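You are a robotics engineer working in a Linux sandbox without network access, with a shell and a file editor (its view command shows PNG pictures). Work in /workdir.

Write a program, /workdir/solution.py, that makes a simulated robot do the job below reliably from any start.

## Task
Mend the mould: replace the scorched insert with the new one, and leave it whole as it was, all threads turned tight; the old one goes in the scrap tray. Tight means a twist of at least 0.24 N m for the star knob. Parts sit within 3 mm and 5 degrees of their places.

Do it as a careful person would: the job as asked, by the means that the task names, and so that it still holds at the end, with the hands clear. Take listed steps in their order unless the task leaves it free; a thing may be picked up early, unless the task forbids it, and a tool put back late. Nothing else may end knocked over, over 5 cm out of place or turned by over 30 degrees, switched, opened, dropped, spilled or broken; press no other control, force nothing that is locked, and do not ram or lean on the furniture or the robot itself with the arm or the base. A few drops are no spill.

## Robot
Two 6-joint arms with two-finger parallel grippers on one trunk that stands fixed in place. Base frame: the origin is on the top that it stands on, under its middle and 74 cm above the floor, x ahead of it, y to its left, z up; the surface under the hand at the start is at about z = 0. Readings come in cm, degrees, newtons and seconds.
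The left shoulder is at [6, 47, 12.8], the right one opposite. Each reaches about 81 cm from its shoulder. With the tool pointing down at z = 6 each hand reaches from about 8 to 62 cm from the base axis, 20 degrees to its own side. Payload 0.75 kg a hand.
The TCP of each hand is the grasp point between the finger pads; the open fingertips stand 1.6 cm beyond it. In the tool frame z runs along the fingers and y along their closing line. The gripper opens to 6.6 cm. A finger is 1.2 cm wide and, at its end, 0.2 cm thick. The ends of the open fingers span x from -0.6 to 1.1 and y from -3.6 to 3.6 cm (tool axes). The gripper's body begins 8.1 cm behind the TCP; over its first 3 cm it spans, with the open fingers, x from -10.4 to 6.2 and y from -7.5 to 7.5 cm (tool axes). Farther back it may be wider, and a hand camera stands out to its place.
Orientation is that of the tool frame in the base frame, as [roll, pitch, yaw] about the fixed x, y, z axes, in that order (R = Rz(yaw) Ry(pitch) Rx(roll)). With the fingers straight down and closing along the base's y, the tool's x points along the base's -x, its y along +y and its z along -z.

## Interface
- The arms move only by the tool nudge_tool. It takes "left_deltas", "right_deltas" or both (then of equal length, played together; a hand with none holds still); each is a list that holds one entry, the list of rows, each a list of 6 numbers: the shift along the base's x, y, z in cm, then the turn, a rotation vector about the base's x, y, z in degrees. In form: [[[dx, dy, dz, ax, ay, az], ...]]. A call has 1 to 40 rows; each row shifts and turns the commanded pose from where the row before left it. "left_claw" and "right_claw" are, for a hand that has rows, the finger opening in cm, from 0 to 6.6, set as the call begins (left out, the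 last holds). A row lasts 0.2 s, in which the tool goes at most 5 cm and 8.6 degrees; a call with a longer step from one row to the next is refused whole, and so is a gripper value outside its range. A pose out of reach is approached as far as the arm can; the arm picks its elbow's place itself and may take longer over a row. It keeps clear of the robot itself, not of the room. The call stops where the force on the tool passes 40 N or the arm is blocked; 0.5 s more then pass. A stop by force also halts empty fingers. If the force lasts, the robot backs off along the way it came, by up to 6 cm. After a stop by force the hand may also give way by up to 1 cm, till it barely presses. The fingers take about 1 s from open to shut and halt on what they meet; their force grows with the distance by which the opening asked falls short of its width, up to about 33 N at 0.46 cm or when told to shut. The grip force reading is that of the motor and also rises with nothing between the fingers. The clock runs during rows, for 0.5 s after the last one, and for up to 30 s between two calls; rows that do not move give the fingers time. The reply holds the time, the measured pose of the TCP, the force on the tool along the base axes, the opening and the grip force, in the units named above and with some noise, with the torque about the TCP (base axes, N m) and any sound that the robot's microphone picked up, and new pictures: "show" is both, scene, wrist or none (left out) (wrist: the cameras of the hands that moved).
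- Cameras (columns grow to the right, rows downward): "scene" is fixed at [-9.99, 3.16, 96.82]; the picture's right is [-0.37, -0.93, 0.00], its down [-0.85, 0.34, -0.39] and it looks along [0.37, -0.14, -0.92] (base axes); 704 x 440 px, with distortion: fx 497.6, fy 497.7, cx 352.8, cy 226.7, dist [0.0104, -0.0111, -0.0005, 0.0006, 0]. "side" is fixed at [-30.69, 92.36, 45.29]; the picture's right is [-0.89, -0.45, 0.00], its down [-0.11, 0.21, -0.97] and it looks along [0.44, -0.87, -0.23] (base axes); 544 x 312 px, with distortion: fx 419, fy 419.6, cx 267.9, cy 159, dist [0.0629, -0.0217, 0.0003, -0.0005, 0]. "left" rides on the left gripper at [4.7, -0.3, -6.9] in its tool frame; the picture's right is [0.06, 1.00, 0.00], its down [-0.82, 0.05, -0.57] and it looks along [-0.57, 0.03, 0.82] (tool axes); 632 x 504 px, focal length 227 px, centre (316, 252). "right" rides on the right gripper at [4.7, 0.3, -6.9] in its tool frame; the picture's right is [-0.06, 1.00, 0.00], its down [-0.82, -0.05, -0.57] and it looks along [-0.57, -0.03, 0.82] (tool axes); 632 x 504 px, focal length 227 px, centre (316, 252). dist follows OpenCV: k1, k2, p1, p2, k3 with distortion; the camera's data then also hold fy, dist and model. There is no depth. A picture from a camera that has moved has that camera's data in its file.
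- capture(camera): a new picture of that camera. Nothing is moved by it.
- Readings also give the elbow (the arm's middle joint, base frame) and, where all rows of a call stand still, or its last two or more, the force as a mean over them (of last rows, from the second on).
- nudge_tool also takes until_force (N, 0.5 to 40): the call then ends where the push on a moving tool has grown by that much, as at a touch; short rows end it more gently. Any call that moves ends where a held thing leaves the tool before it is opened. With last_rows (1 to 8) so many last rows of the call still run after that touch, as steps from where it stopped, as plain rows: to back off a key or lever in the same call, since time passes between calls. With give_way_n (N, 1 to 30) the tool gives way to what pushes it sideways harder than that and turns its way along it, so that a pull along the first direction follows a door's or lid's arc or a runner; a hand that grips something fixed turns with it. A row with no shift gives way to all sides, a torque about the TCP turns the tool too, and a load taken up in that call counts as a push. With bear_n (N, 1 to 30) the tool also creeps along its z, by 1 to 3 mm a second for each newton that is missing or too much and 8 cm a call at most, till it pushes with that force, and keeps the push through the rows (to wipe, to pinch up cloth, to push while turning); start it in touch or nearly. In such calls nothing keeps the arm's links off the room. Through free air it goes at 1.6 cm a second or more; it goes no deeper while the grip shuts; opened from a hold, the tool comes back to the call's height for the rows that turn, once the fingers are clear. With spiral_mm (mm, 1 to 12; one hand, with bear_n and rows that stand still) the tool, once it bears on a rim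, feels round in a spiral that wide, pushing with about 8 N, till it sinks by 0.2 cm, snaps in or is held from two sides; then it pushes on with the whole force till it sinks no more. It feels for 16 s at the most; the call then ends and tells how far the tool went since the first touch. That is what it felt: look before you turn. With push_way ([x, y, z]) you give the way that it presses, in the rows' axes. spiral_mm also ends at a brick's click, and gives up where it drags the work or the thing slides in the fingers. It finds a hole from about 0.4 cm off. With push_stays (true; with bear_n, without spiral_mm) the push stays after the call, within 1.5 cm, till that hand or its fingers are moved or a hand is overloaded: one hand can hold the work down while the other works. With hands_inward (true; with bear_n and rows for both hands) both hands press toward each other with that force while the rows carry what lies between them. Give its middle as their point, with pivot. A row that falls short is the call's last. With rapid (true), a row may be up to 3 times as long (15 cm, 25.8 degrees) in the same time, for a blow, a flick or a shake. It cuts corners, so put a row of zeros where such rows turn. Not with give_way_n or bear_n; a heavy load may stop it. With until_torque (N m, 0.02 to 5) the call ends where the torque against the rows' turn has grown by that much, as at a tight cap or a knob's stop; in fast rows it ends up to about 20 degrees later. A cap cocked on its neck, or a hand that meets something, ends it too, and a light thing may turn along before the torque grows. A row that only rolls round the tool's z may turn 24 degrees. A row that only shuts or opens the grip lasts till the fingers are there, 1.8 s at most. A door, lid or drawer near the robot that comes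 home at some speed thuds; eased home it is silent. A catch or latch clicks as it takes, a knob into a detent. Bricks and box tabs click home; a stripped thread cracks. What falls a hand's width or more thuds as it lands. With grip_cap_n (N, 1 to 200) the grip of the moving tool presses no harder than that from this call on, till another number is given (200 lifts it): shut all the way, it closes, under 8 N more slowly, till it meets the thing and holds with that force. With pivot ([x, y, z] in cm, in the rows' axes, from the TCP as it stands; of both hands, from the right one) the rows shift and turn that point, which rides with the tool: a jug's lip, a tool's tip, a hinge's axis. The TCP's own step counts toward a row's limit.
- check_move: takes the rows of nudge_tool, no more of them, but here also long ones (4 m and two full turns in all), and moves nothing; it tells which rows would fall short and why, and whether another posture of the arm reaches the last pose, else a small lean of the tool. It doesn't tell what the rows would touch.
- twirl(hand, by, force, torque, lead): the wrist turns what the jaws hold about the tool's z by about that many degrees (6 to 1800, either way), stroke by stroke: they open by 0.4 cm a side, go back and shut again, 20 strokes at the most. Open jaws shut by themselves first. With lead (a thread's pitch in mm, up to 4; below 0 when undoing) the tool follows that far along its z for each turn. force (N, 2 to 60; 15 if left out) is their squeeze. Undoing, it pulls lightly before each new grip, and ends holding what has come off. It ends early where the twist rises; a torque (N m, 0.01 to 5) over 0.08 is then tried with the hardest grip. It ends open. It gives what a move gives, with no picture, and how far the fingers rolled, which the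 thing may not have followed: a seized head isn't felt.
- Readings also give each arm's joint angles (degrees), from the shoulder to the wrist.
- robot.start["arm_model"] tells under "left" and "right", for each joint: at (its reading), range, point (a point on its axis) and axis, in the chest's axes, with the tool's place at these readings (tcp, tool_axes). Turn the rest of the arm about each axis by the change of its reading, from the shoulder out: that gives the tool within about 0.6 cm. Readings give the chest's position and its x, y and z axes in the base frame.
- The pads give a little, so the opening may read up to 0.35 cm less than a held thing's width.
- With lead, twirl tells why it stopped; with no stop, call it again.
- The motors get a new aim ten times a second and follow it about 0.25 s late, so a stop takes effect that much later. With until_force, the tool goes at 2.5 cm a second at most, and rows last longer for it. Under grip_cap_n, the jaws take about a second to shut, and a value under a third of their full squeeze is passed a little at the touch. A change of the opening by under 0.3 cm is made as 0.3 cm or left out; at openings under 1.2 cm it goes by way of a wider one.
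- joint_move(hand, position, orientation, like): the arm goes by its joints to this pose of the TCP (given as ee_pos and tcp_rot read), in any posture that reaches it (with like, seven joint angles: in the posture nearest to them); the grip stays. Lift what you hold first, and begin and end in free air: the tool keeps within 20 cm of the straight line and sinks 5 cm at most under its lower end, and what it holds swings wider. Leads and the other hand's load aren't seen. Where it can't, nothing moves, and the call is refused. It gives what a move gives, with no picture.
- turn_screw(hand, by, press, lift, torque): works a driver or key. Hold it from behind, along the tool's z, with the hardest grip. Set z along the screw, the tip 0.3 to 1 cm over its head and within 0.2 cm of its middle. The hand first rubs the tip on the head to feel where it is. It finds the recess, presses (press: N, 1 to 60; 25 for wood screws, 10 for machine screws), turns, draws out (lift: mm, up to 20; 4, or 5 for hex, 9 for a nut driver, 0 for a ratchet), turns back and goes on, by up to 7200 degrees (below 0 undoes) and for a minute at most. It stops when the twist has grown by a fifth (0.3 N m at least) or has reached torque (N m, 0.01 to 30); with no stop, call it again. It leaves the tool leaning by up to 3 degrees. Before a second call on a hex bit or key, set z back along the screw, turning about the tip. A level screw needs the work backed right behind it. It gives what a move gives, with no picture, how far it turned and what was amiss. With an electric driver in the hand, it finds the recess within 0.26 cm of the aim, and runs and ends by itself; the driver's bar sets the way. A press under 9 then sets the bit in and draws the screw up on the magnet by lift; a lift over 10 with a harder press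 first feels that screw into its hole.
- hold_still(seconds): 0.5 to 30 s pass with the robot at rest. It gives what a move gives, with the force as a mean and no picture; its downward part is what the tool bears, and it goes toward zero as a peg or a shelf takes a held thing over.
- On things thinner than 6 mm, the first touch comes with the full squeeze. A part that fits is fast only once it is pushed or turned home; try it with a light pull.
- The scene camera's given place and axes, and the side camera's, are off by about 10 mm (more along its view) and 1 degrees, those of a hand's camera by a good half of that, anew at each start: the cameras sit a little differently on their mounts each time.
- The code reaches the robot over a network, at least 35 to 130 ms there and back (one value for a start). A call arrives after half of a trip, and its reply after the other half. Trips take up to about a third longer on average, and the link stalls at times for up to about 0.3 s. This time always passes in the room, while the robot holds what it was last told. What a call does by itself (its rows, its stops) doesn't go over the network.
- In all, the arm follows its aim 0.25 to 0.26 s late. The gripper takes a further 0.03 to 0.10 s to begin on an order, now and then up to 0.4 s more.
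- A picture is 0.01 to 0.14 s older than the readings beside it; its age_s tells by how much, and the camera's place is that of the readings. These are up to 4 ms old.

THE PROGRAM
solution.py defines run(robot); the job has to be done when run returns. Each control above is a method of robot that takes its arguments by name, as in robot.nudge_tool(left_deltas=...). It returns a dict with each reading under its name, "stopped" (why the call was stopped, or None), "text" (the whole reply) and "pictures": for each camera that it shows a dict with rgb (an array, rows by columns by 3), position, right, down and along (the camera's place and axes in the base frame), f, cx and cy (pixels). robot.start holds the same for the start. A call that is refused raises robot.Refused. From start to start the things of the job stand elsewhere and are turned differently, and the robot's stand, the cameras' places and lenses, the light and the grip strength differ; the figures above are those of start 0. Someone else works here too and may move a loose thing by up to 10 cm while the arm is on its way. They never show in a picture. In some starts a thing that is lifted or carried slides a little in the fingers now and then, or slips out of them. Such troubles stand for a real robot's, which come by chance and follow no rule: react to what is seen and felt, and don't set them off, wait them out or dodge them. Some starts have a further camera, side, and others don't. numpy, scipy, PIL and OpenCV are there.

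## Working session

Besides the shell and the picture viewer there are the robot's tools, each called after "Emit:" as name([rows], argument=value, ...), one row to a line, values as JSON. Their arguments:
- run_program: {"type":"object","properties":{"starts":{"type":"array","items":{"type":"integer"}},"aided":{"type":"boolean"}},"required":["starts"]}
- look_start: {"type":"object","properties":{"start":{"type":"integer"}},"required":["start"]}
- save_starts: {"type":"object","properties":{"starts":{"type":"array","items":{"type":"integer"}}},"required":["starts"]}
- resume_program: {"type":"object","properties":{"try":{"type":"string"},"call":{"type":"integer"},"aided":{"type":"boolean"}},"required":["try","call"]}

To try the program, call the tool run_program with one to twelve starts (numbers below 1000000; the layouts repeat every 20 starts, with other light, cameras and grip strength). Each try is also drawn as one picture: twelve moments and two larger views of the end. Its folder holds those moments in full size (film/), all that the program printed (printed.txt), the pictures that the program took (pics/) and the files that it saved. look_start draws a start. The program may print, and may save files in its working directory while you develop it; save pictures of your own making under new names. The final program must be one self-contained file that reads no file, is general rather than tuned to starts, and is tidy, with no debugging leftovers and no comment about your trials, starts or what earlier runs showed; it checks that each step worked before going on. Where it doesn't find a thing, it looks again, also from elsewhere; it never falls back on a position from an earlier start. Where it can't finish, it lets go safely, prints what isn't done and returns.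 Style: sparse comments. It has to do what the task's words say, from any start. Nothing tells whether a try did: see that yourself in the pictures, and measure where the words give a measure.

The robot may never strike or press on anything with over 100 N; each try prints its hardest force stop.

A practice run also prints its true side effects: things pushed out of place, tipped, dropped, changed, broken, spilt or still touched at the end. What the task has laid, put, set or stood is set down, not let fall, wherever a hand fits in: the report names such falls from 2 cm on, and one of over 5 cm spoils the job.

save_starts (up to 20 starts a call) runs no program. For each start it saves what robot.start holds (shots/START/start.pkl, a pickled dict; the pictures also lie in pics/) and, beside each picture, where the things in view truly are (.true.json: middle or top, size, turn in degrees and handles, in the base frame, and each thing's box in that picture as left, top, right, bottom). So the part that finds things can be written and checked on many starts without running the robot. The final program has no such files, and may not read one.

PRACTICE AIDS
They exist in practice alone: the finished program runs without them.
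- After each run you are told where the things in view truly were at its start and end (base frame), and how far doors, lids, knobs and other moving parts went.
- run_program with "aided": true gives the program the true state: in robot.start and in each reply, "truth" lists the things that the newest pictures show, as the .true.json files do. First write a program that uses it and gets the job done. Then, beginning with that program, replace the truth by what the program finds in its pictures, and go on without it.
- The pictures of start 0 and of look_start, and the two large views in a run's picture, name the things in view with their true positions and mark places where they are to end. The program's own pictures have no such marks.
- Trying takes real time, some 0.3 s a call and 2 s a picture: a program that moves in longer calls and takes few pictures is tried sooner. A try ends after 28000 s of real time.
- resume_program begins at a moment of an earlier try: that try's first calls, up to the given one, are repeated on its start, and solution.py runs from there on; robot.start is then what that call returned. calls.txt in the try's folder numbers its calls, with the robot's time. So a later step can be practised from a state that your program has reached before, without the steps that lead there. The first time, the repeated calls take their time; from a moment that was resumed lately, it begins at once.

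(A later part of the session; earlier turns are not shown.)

View /workdir/m1.png

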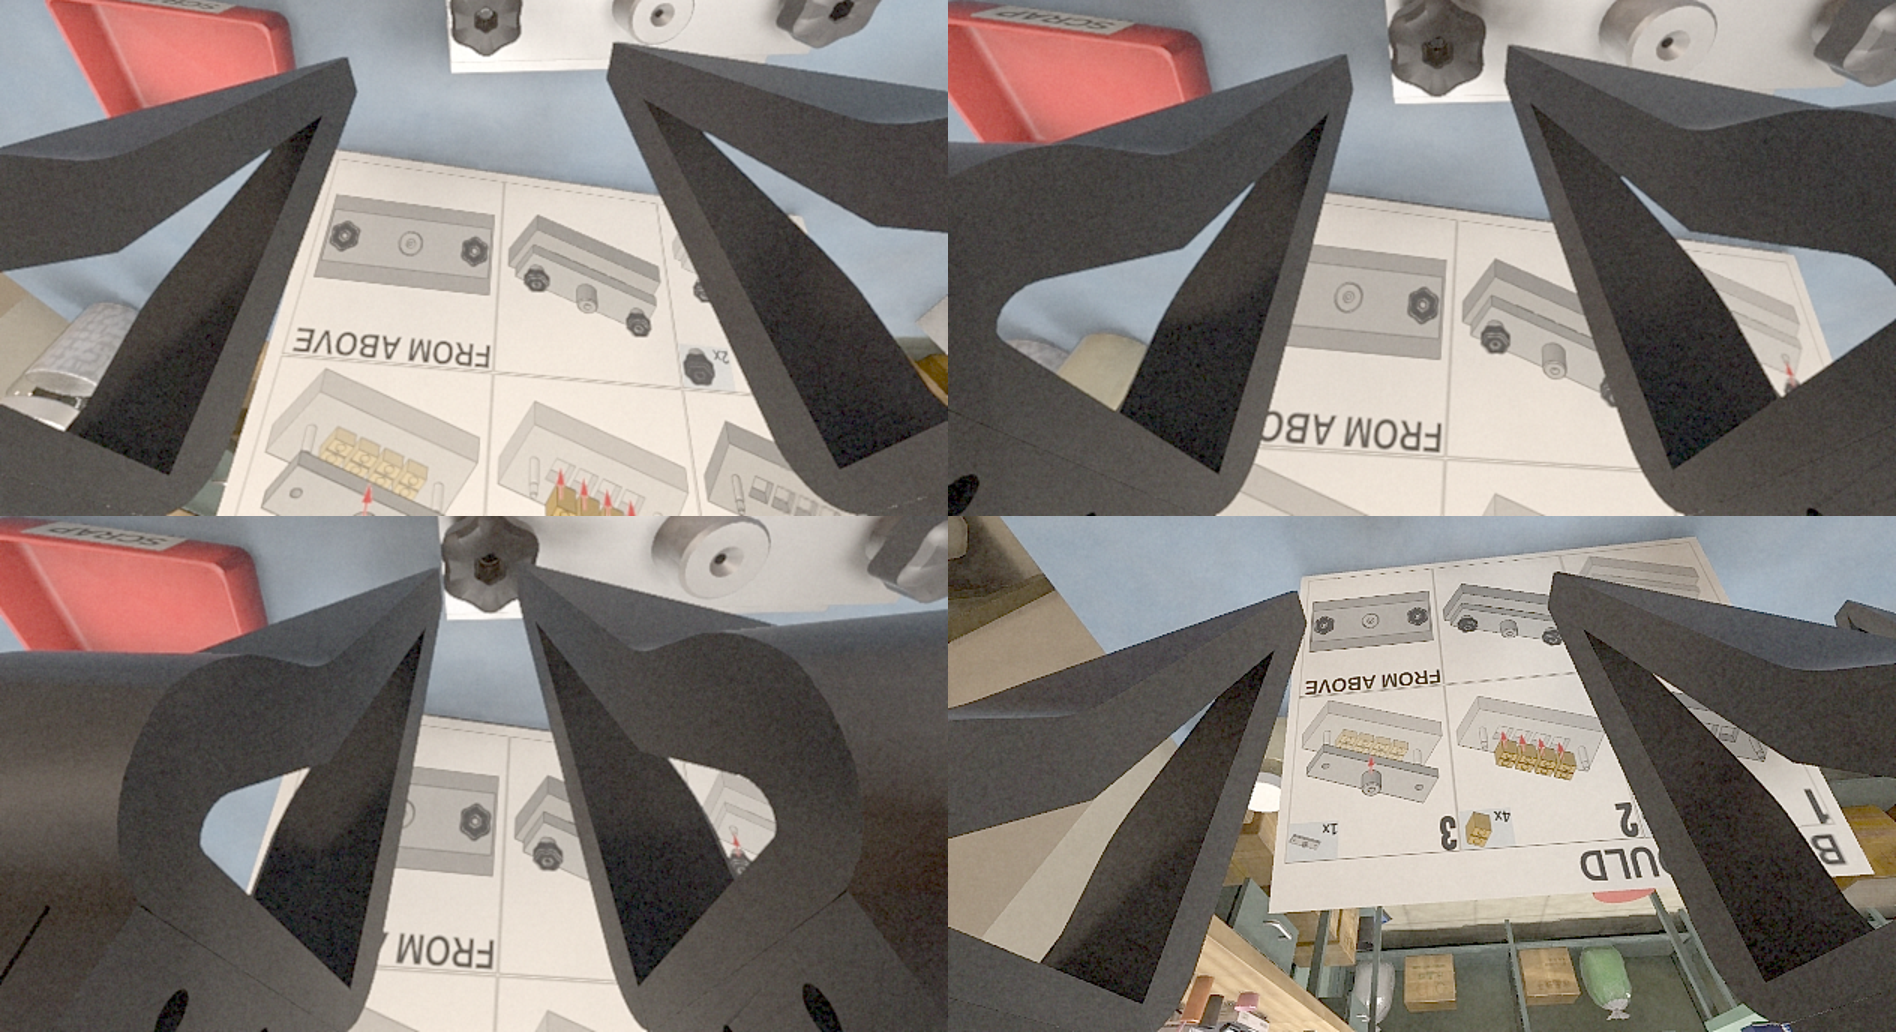

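```bash
cd /workdir; cat > solution.py <<'EOF'
import numpy as np, pickle, os
from scipy.spatial.transform import Rotation as Rot

LOG=[]
def pose(r,h):
    return np.array(r[h+'_ee_pos']), Rot.from_euler('xyz',r[h+'_tcp_rot'],degrees=True)
def down(yaw,tx=0,ty=0):
    return Rot.from_euler('z',yaw,degrees=True)*Rot.from_euler('xy',[tx,ty],degrees=True)*Rot.from_euler('xyz',[180,0,180],degrees=True)
def run(robot):
    r=robot.start
    M=np.array([t['centre'] for t in r['truth'] if t['name']=='mould top plate'][0]); M[2]=0
    cmd={h:pose(r,h) for h in ('left','right')}
    def go(h,p,R,show='none',claw=None,step=2.5,tag=''):
        p0,R0=cmd[h]; d=np.array(p)-p0; w=(R*R0.inv()).as_rotvec(degrees=True)
        n=max(1,int(np.ceil(max(np.linalg.norm(d)/step,np.linalg.norm(w)/7))))
        rows=[list(map(float,np.r_[d,w]/n))]*n+[[0]*6]*(3 if claw is None else 6)
        kw={h+'_deltas':[rows],'show':show}
        if claw is not None: kw[h+'_claw']=claw
        r=robot.nudge_tool(**kw)
        cmd[h]=(np.array(p,float),R)
        q,Q=pose(r,h)
        print(h,np.round(p,2),'err',np.round(q-p,2),np.round((Q*R.inv()).as_rotvec(degrees=True),1),r[h+'_contact_force'],r[h+'_gripper_width'],r['stopped'],r['time'])
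        r.pop('truth',0)
        LOG.append(dict(h=h,p=np.array(p),R=R.as_matrix(),r=r,tag=tag))
        return r
    for h,s in (('left',1),('right',-1)):
        go(h,[22,s*33,24],down(0))
    for h,s in (('left',1),('right',-1)):
        go(h,[12,s*24,12],down(-s*40))
        for w in (6.6,5,3.5,2.2): go(h,[12,s*24,12],down(-s*40),'wrist',w,tag='finger')
        go(h,[16,s*24,16],down(0),'none',6.6)
        for d,yaw,tx,ty in [((0,16,18),-70,0,0),((0,8,20),0,0,0),((0,6,14),0,0,0),((0,7.4,11),0,0,0),((0,7.4,11),-45,0,0),((0,7.4,11),-90,0,0),((0,7.4,12),-135,0,0),((0,12,13),-90,0,0),((0,1,13),-90,0,0),((0,1,12),0,0,0),((0,5,13),45,0,0),((-5,5,13),0,8,0),((-5,5,13),0,0,-10),((-9,10,7),-30,0,0),((-4,20,6),-80,0,0)]:
            if d[2]<8: go(h,M+[d[0],s*d[1],13],down(s*yaw,s*tx,ty))
            if d[2]<8 and M[0]<20: continue
            go(h,M+[d[0],s*d[1],d[2]],down(s*yaw,s*tx,ty),'wrist',tag='mould')
            if d[2]<8: go(h,M+[d[0],s*d[1],13],down(s*yaw,s*tx,ty))
        go(h,[22,s*33,24],down(0))
    pickle.dump(dict(M=M,log=LOG,arm=robot.start['arm_model']),open('log.pkl','wb'))
EOF
```

```text
(no output)
```

Emit:
run_program(starts=[0,2,5,9,14,17], aided=true)

```text
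start 0: the program ran to its end; ended at 136 s after 54 calls; force stops 0; side effects: none; picture: runs/003_start0/film.png
truly, at the start (base frame, cm): insert middle [14.7, -15.0, 1.2], turned 101.0 degrees; mould top plate middle [21.0, -1.0, 5.6], turned -90.0 degrees; star knob middle [21.0, 6.4, 6.3], turned -90.0 degrees; star knob middle [21.0, -8.4, 6.3], turned -90.0 degrees; scrap tray top [25.6, -27.3, 0.4], turned -100.0 degrees; leaflet middle [46.4, -2.2, 13.3], turned -102.0 degrees; mould bolster middle [21.0, -1.0, 3.1], turned -90.0 degrees; stock jar middle [56.8, -44.0, 5.5], turned 130.0 degrees; stock jar middle [58.0, -54.0, 5.5], turned 90.0 degrees; scrap tray middle [25.6, -27.3, 1.4], turned -100.0 degrees
truly, at the end (base frame, cm): insert middle [14.7, -15.0, 1.2], turned 101.0 degrees; mould top plate middle [21.0, -1.0, 5.6], turned -90.0 degrees; star knob middle [21.0, 6.4, 6.3], turned -90.0 degrees; star knob middle [21.0, -8.4, 6.3], turned -90.0 degrees; scrap tray top [25.6, -27.3, 0.4], turned -100.0 degrees; scrap tray middle [25.6, -27.3, 1.4], turned -100.0 degrees; mould bolster middle [21.0, -1.0, 3.1], turned -90.0 degrees; stock jar middle [56.8, -44.0, 5.5], turned 130.0 degrees; leaflet middle [46.4, -2.2, 13.3], turned -102.0 degrees; stock box middle [56.5, 49.6, 7.5], turned -92.0 degrees; stock box middle [56.5, 50.0, 2.5], turned -85.0 degrees
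[ 0.   0.4 -0.3] [0.1, -1.5, -3.8] 6.56 None 71.4
right [ 12 -24  12] err [ 0.05 -0.21  0.6 ] [ 0.4 -0.7 -0.3] [0.0, 0.7, 3.3] 6.6 None 74.2
right [ 12 -24  12] err [ 0.03 -0.24  0.56] [ 0.4 -0.6 -0.3] [0.6, 0.1, 3.3] 6.6 None 76.2
right [ 12 -24  12] err [-0.03 -0.21  0.51] [ 0.4 -0.7 -0.1] [-0.3, -1.2, 0.8] 5.0 None 78.5
right [ 12 -24  12] err [-0.03 -0.22  0.48] [ 0.4 -0.6 -0.1] [-0.5, -2.2, 0.6] 3.52 None 80.7
right [ 12 -24  12] err [-0.04 -0.25  0.44] [ 0.4 -0.6 -0.1] [0.5, 0.7, 2.4] 2.2 None 82.9
right [ 16 -24  16] err [-0.22 -0.36  0.2 ] [-0.4 -0.8  0.2] [-1.4, -4.3, -2.7] 6.6 None 86.0
right [ 21. -17.  18.] err [-0.28 -0.32  0.11] [ 0.2  0.  -0.2] [-3.2, -5.2, -3.6] 6.6 None 89.4
right [21. -9. 20.] err [-0.21 -0.17 -0.11] [-0.6 -0.5  0.1] [-2.5, -7.6, -3.4] 6.6 None 92.8
right [21. -7. 14.] err [-0.06 -0.03  0.24] [-0.2 -0.7  0.1] [0.4, 1.4, 2.0] 6.6 None 94.7
right [21.  -8.4 11. ] err [-0.34  0.14 -0.29] [-1.  -0.4 -0. ] [1.1, 4.2, 1.0] 6.6 None 96.3
right [21.  -8.4 11. ] err [-0.25 -0.04 -0.7 ] [-0.8 -0.1 -0.2] [1.3, 7.4, 0.9] 6.6 None 99.0
right [21.  -8.4 11. ] err [-0.25 -0.15 -0.72] [-0.7  0.6 -0.3] [-0.1, 0.4, -1.9] 6.6 None 101.6
right [21.  -8.4 12. ] err [-0.26 -0.38 -1.17] [-1.6  1.4 -0.3] [-0.9, -1.1, -4.0] 6.6 None 104.2
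right [ 21. -13.  13.] err [-0.16  0.02 -0.76] [-0.7  0.9  0.4] [3.4, 8.2, -1.0] 6.6 None 106.9
right [21. -2. 13.] err [-0.11 -0.3  -0.24] [0.2 0.5 0.1] [-1.8, -9.1, -2.4] 6.6 None 109.1
right [21. -2. 12.] err [-0.13 -0.14  0.13] [-0.3 -0.5  0.2] [-0.2, -0.7, 3.1] 6.6 None 113.0
right [21. -6. 13.] err [-0.19 -0.09 -1.22] [-2.6  0.1  0.5] [3.0, 8.8, 1.0] 6.6 None 115.6
right [16. -6. 13.] err [-0.21 -0.35 -0.18] [-0.6 -0.5 -0.1] [-1.4, -7.2, -1.5] 6.6 None 118.2
right [16. -6. 13.] err [-0.16 -0.11 -1.13] [-2.1 -0.4  0. ] [1.2, 9.6, 0.5] 6.6 None 119.9
right [ 12. -11.  13.] err [ 0.06  0.11 -0.74] [-1.1 -0.7 -0.2] [0.9, 7.2, -1.0] 6.6 None 122.1
right [ 12. -11.   7.] err [-0.08 -0.16  0.38] [ 0.2 -0.9 -0. ] [0.3, 1.1, 2.9] 6.6 None 124.0
right [ 12. -11.  13.] err [-0.15 -0.45 -1.  ] [-1.8 -0.6 -0.1] [0.1, -0.5, -4.4] 6.6 None 125.8
right [ 17. -21.  13.] err [-0.25  0.05 -0.17] [-0.3  0.5 -0. ] [2.2, 5.3, -0.5] 6.6 None 128.6
right [ 17. -21.   6.] err [-0.16 -0.16  0.54] [ 0.8 -0.1  0. ] [-0.4, 0.1, 2.9] 6.6 None 130.4
right [ 17. -21.  13.] err [-0.25 -0.34 -0.53] [-0.8  0.6  0.1] [-0.6, 0.5, -4.5] 6.6 None 132.3
right [ 22 -33  24] err [-0.05  0.06 -0.36] [-0.8  0.2  0.4] [0.2, 0.3, -4.0] 6.6 None 135.9

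start 2: the program ran to its end; ended at 134 s after 54 calls; force stops 0; side effects: none; picture: runs/003_start2/film.png
truly, at the start (base frame, cm): insert middle [8.1, 5.8, 1.2], turned -127.0 degrees; mould top plate middle [26.0, 4.0, 5.6], turned -90.0 degrees; star knob middle [26.0, 11.4, 6.3], turned -90.0 degrees; star knob middle [26.0, -3.4, 6.3], turned -90.0 degrees; scrap tray top [26.9, -15.0, 0.4], turned -71.0 degrees; leaflet middle [49.1, 9.4, 13.3], turned -96.0 degrees; scrap tray middle [26.9, -15.0, 1.4], turned -71.0 degrees; mould bolster middle [26.0, 4.0, 3.1], turned -90.0 degrees; stock jar middle [61.8, -39.0, 5.5], turned 130.0 degrees
truly, at the end (base frame, cm): insert middle [8.1, 5.8, 1.2], turned -127.0 degrees; mould top plate middle [26.0, 4.0, 5.6], turned -90.0 degrees; star knob middle [26.0, 11.4, 6.3], turned -90.0 degrees; star knob middle [26.0, -3.4, 6.3], turned -90.0 degrees; scrap tray top [26.9, -15.0, 0.4], turned -71.0 degrees; scrap tray middle [26.9, -15.0, 1.4], turned -71.0 degrees; mould bolster middle [26.0, 4.0, 3.1], turned -90.0 degrees; leaflet middle [49.1, 9.4, 13.3], turned -96.0 degrees; stock jar middle [61.8, -39.0, 5.5], turned 130.0 degrees
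 ] [0.4, -1.6, -4.1] 6.57 None 69.9
right [ 12 -24  12] err [ 0.03 -0.17  1.05] [ 1.3 -0.1 -0.5] [0.1, -0.3, 4.5] 6.59 None 72.7
right [ 12 -24  12] err [ 0.01 -0.2   1.  ] [ 1.2 -0.2 -0.4] [0.4, 0.4, 3.1] 6.59 None 74.6
right [ 12 -24  12] err [-0.05 -0.23  0.9 ] [ 1.  -0.1 -0.3] [0.0, -0.9, 3.4] 5.0 None 77.0
right [ 12 -24  12] err [-0.06 -0.25  0.85] [ 0.9 -0.  -0.1] [-0.2, -1.6, 1.3] 3.5 None 79.2
right [ 12 -24  12] err [-0.05 -0.25  0.79] [ 0.8 -0.1 -0.1] [0.7, 0.8, 2.6] 2.2 None 81.4
right [ 16 -24  16] err [-0.21 -0.38  0.63] [ 0.4 -0.4  0.4] [-2.5, -4.0, -3.9] 6.59 None 84.4
right [ 26. -12.  18.] err [-0.25 -0.31  0.45] [ 0.3  1.1 -0.4] [-4.8, -7.3, -3.0] 6.59 None 87.8
right [26. -4. 20.] err [-0.06 -0.21  0.3 ] [ 0.1 -0.3  0.1] [-4.4, -10.4, -3.6] 6.59 None 91.2
right [26. -2. 14.] err [-0.01 -0.23  0.71] [ 0.5 -0.5  0. ] [0.4, 0.0, 3.1] 6.59 None 93.0
right [26.  -3.4 11. ] err [-0.28 -0.07 -0.71] [-1.   0.1  0. ] [3.3, 8.0, 1.2] 6.59 None 94.6
right [26.  -3.4 11. ] err [-0.17 -0.15 -0.72] [-0.6  0.9 -0.2] [2.2, 5.7, -0.5] 6.59 None 97.2
right [26.  -3.4 11. ] err [-0.3  -0.34 -0.53] [-0.9  1.8  0.1] [-1.8, -2.0, -3.4] 6.59 None 99.8
right [26.  -3.4 12. ] err [-0.24 -0.31 -0.23] [-1.6  1.9 -0.3] [-3.1, -7.1, -4.0] 6.59 None 102.4
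right [26. -8. 13.] err [-0.16 -0.11 -0.82] [-1.5  2.1  0.3] [5.2, 8.4, 1.3] 6.59 None 105.0
right [26.  3. 13.] err [ 0.02 -0.36  0.17] [-0.1  1.4 -0. ] [-6.7, -14.0, -3.7] 6.59 None 107.2
right [26.  3. 12.] err [-0.01 -0.17 -0.45] [-0.2 -0.1  0.2] [2.7, 8.7, 3.5] 6.59 None 111.0
right [26. -1. 13.] err [-0.2   0.02 -1.45] [-2.3  0.1  0.3] [4.3, 12.5, 1.2] 6.59 None 113.6
right [21. -1. 13.] err [-0.02 -0.38 -0.31] [-0.5  0.  -0.3] [-2.1, -7.4, -3.8] 6.59 None 116.2
right [21. -1. 13.] err [-0.03 -0.19 -1.27] [-1.6  0.1  0.3] [2.7, 12.0, 1.1] 6.59 None 117.8
right [17. -6. 13.] err [-0.09 -0.02 -0.79] [-0.7  0.5  0. ] [2.2, 10.5, 1.0] 6.59 None 120.0
right [17. -6.  7.] err [-0.04 -0.15  0.74] [ 0.9 -0.  -0.1] [0.7, 1.5, 3.8] 6.59 None 121.8
right [17. -6. 13.] err [-0.17 -0.43 -1.33] [-1.7  0.7  0. ] [-0.7, 0.5, -5.0] 6.59 None 123.6
right [ 22. -16.  13.] err [-0.19 -0.03 -0.28] [-1.1  1.7 -0. ] [2.8, 7.8, 0.9] 6.59 None 126.4
right [ 22. -16.   6.] err [-0.09 -0.1   0.91] [ 0.7  0.8 -0.1] [1.6, 0.7, 4.2] 6.59 None 128.2
right [ 22. -16.  13.] err [-0.36 -0.41 -0.75] [-1.3  2.   0.2] [-1.0, 0.2, -5.3] 6.59 None 129.9
right [ 22 -33  24] err [-0.09 -0.1  -0.06] [-0.2  0.7  0.3] [-0.2, 2.0, -4.8] 6.59 None 133.5

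start 5: the program ran to its end; ended at 135 s after 54 calls; force stops 0; side effects: none; picture: runs/003_start5/film.png
truly, at the start (base frame, cm): insert middle [31.0, -1.8, 2.6], turned -90.0 degrees; insert middle [31.0, -4.6, 2.6], turned -90.0 degrees; insert middle [18.2, -10.9, 1.2], turned -13.0 degrees; insert middle [31.0, -10.2, 2.6], turned -90.0 degrees; mould top plate middle [31.0, -6.0, 5.6], turned -90.0 degrees; star knob middle [31.0, 1.4, 6.3], turned -90.0 degrees; star knob middle [31.0, -13.4, 6.3], turned -90.0 degrees; scorched insert middle [31.0, -7.4, 2.6], turned -90.0 degrees; scrap tray top [26.3, -24.5, 0.4], turned -61.0 degrees; mould bolster middle [31.0, -6.0, 3.1], turned -90.0 degrees; scrap tray middle [26.3, -24.5, 1.4], turned -61.0 degrees; leaflet middle [61.2, -2.3, 13.3], turned -84.0 degrees; stock jar middle [66.8, -49.0, 5.5], turned 130.0 degrees
truly, at the end (base frame, cm): insert middle [31.0, -1.8, 2.6], turned -90.0 degrees; insert middle [31.0, -4.6, 2.6], turned -90.0 degrees; insert middle [18.2, -10.9, 1.2], turned -13.0 degrees; insert middle [31.0, -10.2, 2.6], turned -90.0 degrees; mould top plate middle [31.0, -6.0, 5.6], turned -90.0 degrees; star knob middle [31.0, 1.4, 6.3], turned -90.0 degrees; star knob middle [31.0, -13.4, 6.3], turned -90.0 degrees; scorched insert middle [31.0, -7.4, 2.6], turned -90.0 degrees; scrap tray top [26.3, -24.5, 0.4], turned -61.0 degrees; scrap tray middle [26.3, -24.5, 1.4], turned -61.0 degrees; mould bolster middle [31.0, -6.0, 3.1], turned -90.0 degrees
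2, 3.5] 6.59 None 70.2
right [ 12 -24  12] err [0.13 0.05 0.39] [ 0.7 -0.4 -0.3] [0.2, 0.3, 3.6] 6.59 None 73.0
right [ 12 -24  12] err [0.11 0.02 0.34] [ 0.6 -0.4 -0.3] [0.0, 0.9, 3.4] 6.59 None 75.0
right [ 12 -24  12] err [0.   0.03 0.27] [ 0.7 -0.1  0.2] [-0.5, -0.7, 2.1] 5.0 None 77.3
right [ 12 -24  12] err [0.01 0.04 0.23] [ 0.8 -0.1  0.2] [0.6, 0.9, 3.9] 3.51 None 79.5
right [ 12 -24  12] err [0.02 0.   0.19] [ 0.7 -0.2  0.2] [0.5, 2.1, 2.5] 2.18 None 81.8
right [ 16 -24  16] err [-0.27 -0.24  0.06] [-0.2 -0.6  0.4] [-2.4, -3.7, -4.4] 6.59 None 84.8
right [ 31. -22.  18.] err [-0.32 -0.32  0.08] [ 0.2  0.7 -0.3] [-5.9, -5.4, -3.9] 6.59 None 88.2
right [ 31. -14.  20.] err [-0.19 -0.33  0.  ] [ 0.1 -0.5  0. ] [-4.6, -6.5, -3.9] 6.59 None 91.6
right [ 31. -12.  14.] err [-0.06 -0.04  0.32] [ 0.3 -0.7  0. ] [1.4, 2.0, 3.2] 6.59 None 93.5
right [ 31.  -13.4  11. ] err [-0.24  0.   -0.15] [-0.3 -0.2  0.1] [2.3, 5.3, 2.3] 6.59 None 95.1
right [ 31.  -13.4  11. ] err [-0.21 -0.05 -0.16] [ 0.1  0.6 -0.1] [-0.1, 1.1, 0.3] 6.59 None 97.8
right [ 31.  -13.4  11. ] err [-0.31 -0.21 -0.16] [-0.1  1.2 -0.1] [-2.9, -3.6, -1.0] 6.59 None 100.4
right [ 31.  -13.4  12. ] err [-0.25 -0.35 -0.46] [-0.8  1.6 -0.4] [-3.0, -4.1, -1.8] 6.59 None 103.0
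right [ 31. -18.  13.] err [-0.16  0.   -0.68] [-0.6  1.9  0.3] [6.2, 6.7, 0.1] 6.59 None 105.7
right [31. -7. 13.] err [-0.15 -0.38 -0.14] [0.2 1.1 0. ] [-6.0, -7.9, -2.7] 6.59 None 107.9
right [31. -7. 12.] err [-0.09 -0.14  0.18] [ 0.2 -0.2  0.1] [1.8, 2.7, 2.9] 6.59 None 111.8
right [ 31. -11.  13.] err [-0.2   0.06 -1.26] [-1.8  0.6  0.4] [6.3, 8.5, 0.3] 6.59 None 114.4
right [ 26. -11.  13.] err [-0.04 -0.13 -1.1 ] [-1.1  0.4 -0.1] [4.5, 8.2, -0.3] 6.59 None 117.0
right [ 26. -11.  13.] err [-0.06 -0.17 -1.04] [-1.3  0.3  0.3] [4.1, 7.5, 1.1] 6.59 None 118.6
right [ 22. -16.  13.] err [-0.01  0.14 -0.66] [-0.5  0.1  0.1] [2.7, 6.8, -1.4] 6.59 None 120.9
right [ 22. -16.   7.] err [-0.19 -0.26  0.33] [ 0.6 -0.4  0.1] [0.2, 1.0, 4.1] 6.59 None 122.7
right [ 22. -16.  13.] err [-0.26 -0.41 -1.04] [-1.3  0.6  0.1] [-0.9, 0.3, -4.9] 6.59 None 124.5
right [ 27. -26.  13.] err [-0.07 -0.05 -0.18] [-0.2  1.4  0.1] [3.2, 3.9, -0.6] 6.59 None 127.3
right [ 27. -26.   6.] err [-0.07 -0.26  0.78] [0.7 0.6 0.1] [0.3, 1.0, 3.8] 6.59 None 129.2
right [ 27. -26.  13.] err [-0.17 -0.23 -0.62] [-0.6  2.   0.1] [0.5, 0.1, -5.8] 6.59 None 131.0
right [ 22 -33  24] err [-0.22  0.1  -0.41] [-0.3  0.7  0.4] [-0.1, 1.0, -5.0] 6.59 None 134.6

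start 9: the program ran to its end; ended at 134 s after 54 calls; force stops 0; side effects: none; picture: runs/003_start9/film.png
truly, at the start (base frame, cm): insert middle [11.1, -10.3, 1.2], turned 147.0 degrees; mould top plate middle [21.0, -1.0, 5.6], turned -90.0 degrees; star knob middle [21.0, 6.4, 6.3], turned -90.0 degrees; star knob middle [21.0, -8.4, 6.3], turned -90.0 degrees; scrap tray top [7.0, -21.2, 0.4], turned 16.0 degrees; mould bolster middle [21.0, -1.0, 3.1], turned -90.0 degrees; leaflet middle [48.0, -12.9, 13.3], turned -87.0 degrees; scrap tray middle [7.0, -21.2, 1.4], turned 16.0 degrees; stock jar middle [56.8, -44.0, 5.5], turned 130.0 degrees
truly, at the end (base frame, cm): insert middle [11.1, -10.3, 1.2], turned 147.0 degrees; mould top plate middle [21.0, -1.0, 5.6], turned -90.0 degrees; star knob middle [21.0, 6.4, 6.3], turned -90.0 degrees; star knob middle [21.0, -8.4, 6.3], turned -90.0 degrees; scrap tray top [7.0, -21.2, 0.4], turned 16.0 degrees; scrap tray middle [7.0, -21.2, 1.4], turned 16.0 degrees; leaflet middle [48.0, -12.9, 13.3], turned -87.0 degrees; mould bolster middle [21.0, -1.0, 3.1], turned -90.0 degrees; stock jar middle [56.8, -44.0, 5.5], turned 130.0 degrees
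6, -3.5] 6.56 None 70.0
right [ 12 -24  12] err [-0.19 -0.25  0.46] [ 0.8 -0.2 -0.3] [-0.4, 0.8, 3.5] 6.6 None 72.8
right [ 12 -24  12] err [-0.2  -0.28  0.42] [ 0.7 -0.2 -0.3] [0.4, -0.4, 2.5] 6.6 None 74.8
right [ 12 -24  12] err [-0.23 -0.3   0.38] [ 0.6 -0.1 -0.1] [0.0, -1.0, 1.3] 5.0 None 77.0
right [ 12 -24  12] err [-0.23 -0.3   0.3 ] [ 0.5 -0.1 -0.1] [-0.3, -1.6, 0.3] 3.5 None 79.2
right [ 12 -24  12] err [-0.22 -0.27  0.26] [ 0.6 -0.1 -0.1] [0.3, 2.1, 2.1] 2.2 None 81.4
right [ 16 -24  16] err [-0.24 -0.43  0.09] [-0.1 -0.6  0.4] [-2.4, -4.5, -3.1] 6.56 None 84.4
right [ 21. -17.  18.] err [-0.43 -0.27 -0.07] [ 0.4  0.5 -0.1] [-3.2, -5.2, -2.2] 6.56 None 87.8
right [21. -9. 20.] err [-0.27 -0.35 -0.01] [-0.2 -0.5 -0. ] [-2.4, -6.3, -2.4] 6.56 None 91.2
right [21. -7. 14.] err [-0.24 -0.28  0.33] [ 0.1 -0.6  0. ] [1.2, -0.1, 2.0] 6.56 None 93.0
right [21.  -8.4 11. ] err [-0.32 -0.05 -0.12] [-0.5 -0.3 -0.2] [1.6, 2.8, 2.3] 6.56 None 94.6
right [21.  -8.4 11. ] err [-0.29 -0.24 -0.58] [-0.3  0.1 -0.1] [0.5, 2.1, -0.2] 6.56 None 97.2
right [21.  -8.4 11. ] err [-0.36 -0.34 -0.53] [-0.5  0.7 -0.2] [-1.2, -3.3, -1.4] 6.56 None 99.8
right [21.  -8.4 12. ] err [-0.33 -0.31 -0.52] [-1.2  1.2 -0.3] [-1.5, -3.7, -3.5] 6.56 None 102.4
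right [ 21. -13.  13.] err [-0.26 -0.01 -0.89] [-1.1  1.3  0.3] [4.3, 7.7, 0.2] 6.56 None 105.0
right [21. -2. 13.] err [-0.14 -0.66 -0.18] [-0.2  0.8  0.1] [-2.9, -9.3, -2.4] 6.56 None 107.2
right [21. -2. 12.] err [-0.22 -0.19 -0.02] [-0.2 -0.4  0.3] [0.3, 1.1, 2.4] 6.56 None 111.0
right [21. -6. 13.] err [-0.27 -0.06 -1.42] [-2.5 -0.2  0.6] [2.8, 8.5, -0.7] 6.56 None 113.7
right [16. -6. 13.] err [-0.15 -0.25 -0.1 ] [-0.1 -0.4 -0.3] [-1.8, -9.2, -3.0] 6.56 None 116.3
right [16. -6. 13.] err [-0.11 -0.12 -1.23] [-1.7 -0.1  0.3] [2.0, 10.3, -0.4] 6.56 None 117.9
right [ 12. -11.  13.] err [-0.13 -0.11 -0.93] [-1.3 -0.3 -0.2] [1.4, 7.9, 0.1] 6.56 None 120.1
right [ 12. -11.   7.] err [-0.18 -0.14  0.22] [ 0.5 -0.5  0. ] [-0.4, 1.1, 3.4] 6.56 None 121.8
right [ 12. -11.  13.] err [-0.13 -0.29 -1.18] [-1.7 -0.2 -0.1] [0.3, -0.1, -4.5] 6.56 None 123.7
right [ 17. -21.  13.] err [-0.25 -0.08 -0.44] [-0.8  0.8 -0.2] [2.2, 6.8, 0.2] 6.56 None 126.4
right [ 17. -21.   6.] err [-0.19 -0.31  0.55] [ 0.6  0.2 -0.1] [-0.6, 1.5, 4.2] 6.56 None 128.2
right [ 17. -21.  13.] err [-0.3  -0.41 -0.56] [-1.   1.1 -0. ] [-0.7, 0.6, -5.1] 6.56 None 130.0
right [ 22 -33  24] err [-0.14  0.22 -0.38] [-0.5  0.7  0.5] [-0.3, 0.6, -4.7] 6.56 None 133.7

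start 14: the program ran to its end; ended at 132 s after 54 calls; force stops 0; side effects: none; picture: runs/003_start14/film.png
truly, at the start (base frame, cm): insert middle [26.0, -1.8, 2.6], turned -90.0 degrees; insert middle [26.0, -4.6, 2.6], turned -90.0 degrees; insert middle [11.2, -15.5, 1.2], turned 102.0 degrees; insert middle [26.0, -10.2, 2.6], turned -90.0 degrees; mould top plate middle [26.0, -6.0, 5.6], turned -90.0 degrees; star knob middle [26.0, 1.4, 6.3], turned -90.0 degrees; star knob middle [26.0, -13.4, 6.3], turned -90.0 degrees; scorched insert middle [26.0, -7.4, 2.6], turned -90.0 degrees; scrap tray top [18.8, -27.4, 0.4], turned -108.0 degrees; mould bolster middle [26.0, -6.0, 3.1], turned -90.0 degrees; leaflet middle [53.7, 4.5, 13.3], turned -79.0 degrees; stock jar middle [61.8, -49.0, 5.5], turned 130.0 degrees; scrap tray middle [18.8, -27.4, 1.4], turned -108.0 degrees; stock jar middle [63.0, -59.0, 5.5], turned 90.0 degrees
truly, at the end (base frame, cm): insert middle [26.0, -1.8, 2.6], turned -90.0 degrees; insert middle [26.0, -4.6, 2.6], turned -90.0 degrees; insert middle [11.2, -15.5, 1.2], turned 102.0 degrees; insert middle [26.0, -10.2, 2.6], turned -90.0 degrees; mould top plate middle [26.0, -6.0, 5.6], turned -90.0 degrees; star knob middle [26.0, 1.4, 6.3], turned -90.0 degrees; star knob middle [26.0, -13.4, 6.3], turned -90.0 degrees; scorched insert middle [26.0, -7.4, 2.6], turned -90.0 degrees; scrap tray top [18.8, -27.4, 0.4], turned -108.0 degrees; scrap tray middle [18.8, -27.4, 1.4], turned -108.0 degrees; mould bolster middle [26.0, -6.0, 3.1], turned -90.0 degrees
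, -3.9] 6.56 None 69.6
right [ 12 -24  12] err [ 0.08 -0.15  0.39] [ 0.6 -0.8 -0.3] [0.7, -1.2, 4.0] 6.6 None 72.4
right [ 12 -24  12] err [ 0.07 -0.17  0.35] [ 0.4 -0.8 -0.3] [0.9, -1.0, 1.8] 6.6 None 74.3
right [ 12 -24  12] err [ 0.01 -0.17  0.33] [ 0.4 -0.7 -0.1] [0.4, -1.7, 1.7] 5.0 None 76.5
right [ 12 -24  12] err [-0.04 -0.16  0.3 ] [ 0.5 -0.4  0. ] [-1.3, -1.9, 1.9] 3.5 None 78.7
right [ 12 -24  12] err [-0.03 -0.17  0.29] [ 0.4 -0.5  0. ] [-1.9, -2.6, 0.8] 2.21 None 80.9
right [ 16 -24  16] err [-0.26 -0.29  0.  ] [-0.6 -0.5  0.1] [-1.9, -4.9, -3.4] 6.6 None 83.8
right [ 26. -22.  18.] err [-0.29 -0.25 -0.01] [ 0.3  0.1 -0.1] [-3.7, -4.8, -1.8] 6.6 None 87.2
right [ 26. -14.  20.] err [ 0.   -0.24 -0.17] [-0.5 -0.2  0.1] [-4.1, -6.8, -4.0] 6.6 None 90.6
right [ 26. -12.  14.] err [ 0.17 -0.06  0.2 ] [-0.1 -0.4  0.1] [0.6, 1.0, 3.3] 6.6 None 92.3
right [ 26.  -13.4  11. ] err [-0.22  0.14 -0.18] [-0.6 -0.2  0.1] [1.3, 3.0, 2.5] 6.6 None 93.9
right [ 26.  -13.4  11. ] err [-0.03 -0.04 -0.32] [-0.4  0.2  0. ] [0.9, 2.3, -0.5] 6.6 None 96.5
right [ 26.  -13.4  11. ] err [-0.05 -0.07 -0.35] [-0.2  0.6 -0.2] [0.8, 0.9, 0.4] 6.6 None 99.1
right [ 26.  -13.4  12. ] err [-0.19 -0.27 -0.77] [-1.1  1.6 -0.2] [-2.6, -3.2, -3.4] 6.6 None 101.7
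right [ 26. -18.  13.] err [-0.05  0.02 -0.8 ] [-0.8  1.4  0.3] [5.8, 8.0, 0.4] 6.6 None 104.2
right [26. -7. 13.] err [-0.05 -0.24 -0.33] [-0.1  0.7 -0. ] [-3.5, -9.0, -3.0] 6.6 None 106.4
right [26. -7. 12.] err [ 0.04 -0.08  0.15] [ 0.  -0.5  0.1] [-0.6, -0.2, 2.2] 6.6 None 110.2
right [ 26. -11.  13.] err [-0.08  0.03 -1.26] [-2.5  0.5  0.4] [4.2, 8.4, -0.1] 6.6 None 112.8
right [ 21. -11.  13.] err [ 0.12 -0.15 -0.99] [-1.4  0.  -0.1] [0.7, 0.2, -3.4] 6.6 None 115.3
right [ 21. -11.  13.] err [ 0.1  -0.01 -1.01] [-1.7  0.3  0.1] [3.4, 8.6, 1.1] 6.6 None 116.9
right [ 17. -16.  13.] err [ 0.09  0.21 -0.69] [-1.  -0.3  0. ] [2.3, 7.9, -1.0] 6.6 None 119.1
right [ 17. -16.   7.] err [ 0.07 -0.07  0.27] [ 0.3 -0.7 -0. ] [-0.5, 1.8, 3.4] 6.6 None 120.8
right [ 17. -16.  13.] err [-0.05 -0.39 -1.12] [-1.8 -0.1  0. ] [-0.3, 0.5, -4.5] 6.6 None 122.6
right [ 22. -26.  13.] err [ 0.03 -0.04 -0.25] [-0.1  0.6  0.2] [4.1, 6.5, 0.2] 6.6 None 125.4
right [ 22. -26.   6.] err [ 0.05 -0.12  0.4 ] [ 0.9 -0.1  0.1] [0.3, 1.0, 3.9] 6.6 None 127.1
right [ 22. -26.  13.] err [-0.26 -0.46 -0.67] [-0.5  1.1  0.2] [0.0, 0.4, -5.1] 6.6 None 128.9
right [ 22 -33  24] err [-0.07  0.09 -0.49] [-1.   0.3  0.2] [0.5, 0.5, -4.7] 6.6 None 132.4

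start 17: the program ran to its end; ended at 135 s after 54 calls; force stops 0; side effects: none; picture: runs/003_start17/film.png
truly, at the start (base frame, cm): insert middle [29.1, -14.6, 1.2], turned -177.0 degrees; mould top plate middle [21.0, -6.0, 5.6], turned -90.0 degrees; star knob middle [21.0, 1.4, 6.3], turned -90.0 degrees; star knob middle [21.0, -13.4, 6.3], turned -90.0 degrees; scrap tray top [19.0, -29.0, 0.4], turned -20.0 degrees; stock box middle [56.5, 44.6, 7.5], turned -92.0 degrees; scrap tray middle [19.0, -29.0, 1.4], turned -20.0 degrees; stock box middle [56.5, 45.0, 2.5], turned -85.0 degrees; leaflet middle [45.5, -15.3, 13.3], turned -82.0 degrees; stock jar middle [56.8, -49.0, 5.5], turned 130.0 degrees; mould bolster middle [21.0, -6.0, 3.1], turned -90.0 degrees; stock jar middle [58.0, -59.0, 5.5], turned 90.0 degrees
truly, at the end (base frame, cm): insert middle [29.1, -14.6, 1.2], turned -177.0 degrees; mould top plate middle [21.0, -6.0, 5.6], turned -90.0 degrees; star knob middle [21.0, 1.4, 6.3], turned -90.0 degrees; star knob middle [21.0, -13.4, 6.3], turned -90.0 degrees; scrap tray top [19.0, -29.0, 0.4], turned -20.0 degrees; scrap tray middle [19.0, -29.0, 1.4], turned -20.0 degrees; leaflet middle [45.5, -15.3, 13.3], turned -82.0 degrees; mould bolster middle [21.0, -6.0, 3.1], turned -90.0 degrees; stock box middle [56.5, 44.6, 7.5], turned -92.0 degrees; stock jar middle [56.8, -49.0, 5.5], turned 130.0 degrees; stock box middle [56.5, 45.0, 2.5], turned -85.0 degrees
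5.4] 6.6 None 70.1
right [ 12 -24  12] err [-0.13 -0.21  0.46] [ 0.8 -0.3 -0.3] [0.2, -0.9, 3.7] 6.6 None 73.0
right [ 12 -24  12] err [-0.15 -0.24  0.41] [ 0.7 -0.3 -0.3] [-0.4, -0.4, 2.8] 6.6 None 75.0
right [ 12 -24  12] err [-0.14 -0.26  0.36] [ 0.5 -0.3  0. ] [-0.5, -1.8, 1.8] 5.02 None 77.2
right [ 12 -24  12] err [-0.14 -0.28  0.31] [ 0.5 -0.3  0. ] [-0.4, -1.6, 1.8] 3.5 None 79.8
right [ 12 -24  12] err [-0.15 -0.29  0.27] [ 0.4 -0.2  0. ] [-0.4, 1.1, 3.4] 2.21 None 82.1
right [ 16 -24  16] err [-0.19 -0.36  0.1 ] [-0.1 -0.5  0.7] [-2.1, -3.8, -2.8] 6.6 None 85.1
right [ 21. -22.  18.] err [-0.25 -0.31 -0.04] [ 0.1  0.4 -0.1] [-4.2, -4.9, -3.3] 6.6 None 88.6
right [ 21. -14.  20.] err [-0.06 -0.44 -0.08] [ 0.  -0.4  0.1] [-2.1, -7.2, -3.4] 6.6 None 92.0
right [ 21. -12.  14.] err [ 0.07 -0.12  0.41] [ 0.2 -0.5  0.1] [0.3, 0.4, 3.9] 6.6 None 93.8
right [ 21.  -13.4  11. ] err [-0.14 -0.14 -0.19] [-0.4 -0.2 -0. ] [0.7, 3.5, 2.1] 6.6 None 95.5
right [ 21.  -13.4  11. ] err [-0.11 -0.13 -0.23] [-0.1  0.2 -0.1] [-0.1, 1.2, 0.5] 6.6 None 98.1
right [ 21.  -13.4  11. ] err [-0.14 -0.22 -0.26] [-0.2  0.6 -0.3] [-0.3, -3.1, -1.0] 6.6 None 100.7
right [ 21.  -13.4  12. ] err [-0.2  -0.36 -0.68] [-1.   1.4 -0.3] [-1.7, -3.5, -3.2] 6.6 None 103.4
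right [ 21. -18.  13.] err [-0.18 -0.02 -0.76] [-0.8  1.2  0.3] [3.5, 7.4, -0.9] 6.6 None 106.0
right [21. -7. 13.] err [-0.14 -0.37 -0.17] [-0.   0.6  0. ] [-2.2, -8.3, -2.6] 6.6 None 108.3
right [21. -7. 12.] err [ 0.03 -0.13 -0.01] [ 0.1 -0.6  0.1] [0.7, 1.4, 2.4] 6.6 None 112.1
right [ 21. -11.  13.] err [-0.12 -0.03 -1.28] [-2.4  0.3  0.5] [2.7, 8.4, -0.5] 6.6 None 114.8
right [ 16. -11.  13.] err [-0.06 -0.45 -0.52] [-0.7 -0.4 -0.6] [-1.1, -4.7, -2.4] 6.6 None 117.4
right [ 16. -11.  13.] err [-0.03 -0.21 -1.02] [-1.9 -0.2  0.1] [0.6, 9.1, 0.4] 6.6 None 119.1
right [ 12. -16.  13.] err [-0.08  0.09 -0.71] [-0.8 -0.2 -0.1] [1.6, 7.7, -0.7] 6.6 None 121.3
right [ 12. -16.   7.] err [-0.12  0.1   0.24] [ 0.6 -0.5  0. ] [0.0, 1.0, 4.0] 6.6 None 123.1
right [ 12. -16.  13.] err [-0.13 -0.32 -1.06] [-1.7 -0.1 -0.1] [-0.2, 1.2, -4.8] 6.6 None 125.0
right [ 17. -26.  13.] err [-0.27  0.   -0.15] [-0.4  0.7 -0. ] [2.2, 6.5, -0.6] 6.6 None 127.8
right [ 17. -26.   6.] err [-0.23 -0.18  0.39] [0.7 0.1 0.1] [0.7, 0.4, 4.4] 6.6 None 129.6
right [ 17. -26.  13.] err [-0.33 -0.41 -0.84] [-1.   1.   0.1] [0.7, 1.1, -5.6] 6.6 None 131.4
right [ 22 -33  24] err [ 0.02  0.03 -0.61] [-0.7  0.6  0.4] [0.7, 1.4, -4.8] 6.6 None 135.1
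```

Emit:
save_starts(starts=[20,21,22,23,24,25,26,27,28,29,30,31,32,33,34,35,36,37,38,39])

```text
shots/20: start.pkl, pics/000_scene.true.json, pics/000_right.true.json, pics/000_left.true.json, pics/000_side.true.json
shots/21: start.pkl, pics/000_scene.true.json, pics/000_right.true.json, pics/000_left.true.json, pics/000_side.true.json
shots/22: start.pkl, pics/000_scene.true.json, pics/000_right.true.json, pics/000_left.true.json, pics/000_side.true.json
shots/23: start.pkl, pics/000_scene.true.json, pics/000_right.true.json, pics/000_left.true.json, pics/000_side.true.json
shots/24: start.pkl, pics/000_scene.true.json, pics/000_right.true.json, pics/000_left.true.json, pics/000_side.true.json
shots/25: start.pkl, pics/000_scene.true.json, pics/000_right.true.json, pics/000_left.true.json, pics/000_side.true.json
shots/26: start.pkl, pics/000_scene.true.json, pics/000_right.true.json, pics/000_left.true.json, pics/000_side.true.json
shots/27: start.pkl, pics/000_scene.true.json, pics/000_right.true.json, pics/000_left.true.json, pics/000_side.true.json
shots/28: start.pkl, pics/000_scene.true.json, pics/000_right.true.json, pics/000_left.true.json, pics/000_side.true.json
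shots/29: start.pkl, pics/000_scene.true.json, pics/000_right.true.json, pics/000_left.true.json, pics/000_side.true.json
shots/30: start.pkl, pics/000_scene.true.json, pics/000_right.true.json, pics/000_left.true.json, pics/000_side.true.json
shots/31: start.pkl, pics/000_scene.true.json, pics/000_right.true.json, pics/000_left.true.json, pics/000_side.true.json
shots/32: start.pkl, pics/000_scene.true.json, pics/000_right.true.json, pics/000_left.true.json, pics/000_side.true.json
shots/33: start.pkl, pics/000_scene.true.json, pics/000_right.true.json, pics/000_left.true.json, pics/000_side.true.json
shots/34: start.pkl, pics/000_scene.true.json, pics/000_right.true.json, pics/000_left.true.json, pics/000_side.true.json
shots/35: start.pkl, pics/000_scene.true.json, pics/000_right.true.json, pics/000_left.true.json, pics/000_side.true.json
shots/36: start.pkl, pics/000_scene.true.json, pics/000_right.true.json, pics/000_left.true.json, pics/000_side.true.json
shots/37: start.pkl, pics/000_scene.true.json, pics/000_right.true.json, pics/000_left.true.json, pics/000_side.true.json
shots/38: start.pkl, pics/000_scene.true.json, pics/000_right.true.json, pics/000_left.true.json, pics/000_side.true.json
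shots/39: start.pkl, pics/000_scene.true.json, pics/000_right.true.json, pics/000_left.true.json, pics/000_side.true.json
```

```bash
cd /workdir/dev; cat > f0.py <<'EOF'
import numpy as np,pickle
from scipy.optimize import least_squares
from scipy.spatial.transform import Rotation as Rot
np.set_printoptions(precision=3,suppress=True,linewidth=200)
F=227.1
R0=Rot.from_matrix(np.array([[-0.06,0.998,0],[-0.8165,-0.049,-0.5753],[-0.5742,-0.0345,0.818]]).T).as_matrix();t0=np.array([4.7,0.3,-6.87])
def px(p,k):
    x,y=p; x-=948*(k==1); y-=516*(k==2); return np.array([(x+.5)/1.5-.5,(y+.5)/1.5-.5+160])
W=[6.6,4.0,2.0]
obs={'A':[(0,-1,348,58),(0,1,614,43),(1,-1,1343,55),(1,1,1508,45),(2,-1,440,567)],
'B':[(0,-1,356,91),(0,1,608,76),(1,-1,1352,88),(1,1,1506,79)],
'F':[(0,-1,120,251),(0,1,874,226),(1,-1,1184,248),(1,1,1690,231),(2,-1,323,763),(2,1,640,752)],
'K':[(0,-1,170,474),(0,1,841,469),(1,-1,1219,473),(1,1,1673,469),(2,-1,352,989),(2,1,637,987)],
'T':[(0,-1,321,117),(0,1,644,101),(1,-1,1329,113),(1,1,1531,104),(2,-1,423,632),(2,1,539,625)]}
def proj(P,s,w,c):
    R=Rot.from_rotvec(c[3:],degrees=True).as_matrix()@R0
    q=(np.array([P[0],s*(P[1]+w/2),P[2]])-t0-c[:3])@R
    return q[:2]/q[2]*F+[315.5,251.5]
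def res(x):
    r=[]
    for i,(n,o) in enumerate(obs.items()):
        for k,s,u,v in o: r+=list(proj(x[6+3*i:9+3*i],s,W[k],x[:6])-px((u,v),k))
    return np.r_[r,(x[6]+x[9])*100,(x[8]+x[11]-3.2)*100,x[4]*2]
x=least_squares(res,np.r_[np.zeros(6),.6,0,1.6,-.6,0,1.6,1,1,-3,1,0,-5,1,0,0]).x
print(x[:6],x[6:].reshape(-1,3),res(x))
c=x[:6];R=Rot.from_rotvec(c[3:],degrees=True).as_matrix()@R0
L={'E1':(0,(348,58),(356,91),(614,43),(608,76)),'E2':(0,(345,58),(100,126),(618,44),(940,92)),'E3':(0,(354,97),(225,425),(611,82),(780,430)),
'E4':(0,(250,166),(124,249),(706,134),(870,224)),'E5':(1,(1178,249),(1050,278),(1695,231),(1830,248)),'E6':(0,(255,173),(172,275),(706,137),(810,240)),'E7':(0,(160,292),(80,420),(830,270),(940,420)),'E8':(1,(1110,408),(1010,350),(1790,392),(1880,335))}
out=[]
for n,(k,a,b,d,e) in L.items():
    ray=lambda p:R@np.r_[(px(p,k)-[315.5,251.5])/F,1]
    o=t0+c[:3];m=np.array([1,-1,1]);w=np.array([0,W[k]/2,0])
    nn=np.cross(ray(d),ray(e));o2=o-w
    o1=o*m-w;E=[]
    for p in (a,b):
        r=ray(p)*m;t=nn@(o2-o1)/(nn@r);E.append(o1+t*r)
    print(n,E);out.append(E)
pickle.dump(np.array(out),open('fl0.pkl','wb'))
EOF
python3 f0.py
```

```text
[-1.156 -0.168  0.324  0.387  0.     0.102] [[ 0.489 -0.013  1.53 ]
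 [-0.489  0.047  1.67 ]
 [ 0.593  0.672 -4.231]
 [-2.067  0.705 -5.513]
 [-0.308  0.272 -0.016]] [-1.002 -0.301 -0.039 -0.506  2.021 -0.268 -0.221  0.231 -1.255  0.869 -0.045 -0.555 -0.027  0.511 -0.207 -0.248 -0.131  0.289  0.006  0.996 -0.111  0.438 -1.138  0.385 -0.803  0.144  0.981 -1.009
  0.802 -0.913 -0.043 -0.285  0.239  0.21   0.485 -0.049 -0.129  0.702 -0.124 -0.388  0.179 -0.261  1.014  0.642  0.207  0.588 -1.172  1.419  0.58   0.602  0.278 -2.053 -0.692 -1.202 -0.    -0.
  0.   ]
E1 [array([-0.059,  0.541,  2.934]), array([-0.404, -0.043,  1.448])]
E2 [array([ 1.486, -1.109, -1.123]), array([-0.157,  5.33 , -0.135])]
E3 [array([-1.121,  0.519,  2.507]), array([-1.979,  0.234, -5.064])]
E4 [array([-0.262,  0.993, -1.709]), array([ 0.646,  0.593, -4.228])]
E5 [array([ 0.189,  1.108, -3.919]), array([-8.359, 14.078,  1.538])]
E6 [array([-0.619,  1.178, -1.485]), array([-1.453,  2.12 , -3.136])]
E7 [array([ 0.086,  0.389, -4.402]), array([ 0.149,  0.115, -5.589])]
E8 [array([ 0.217,  0.696, -5.535]), array([ 1.12 ,  0.934, -5.464])]
```

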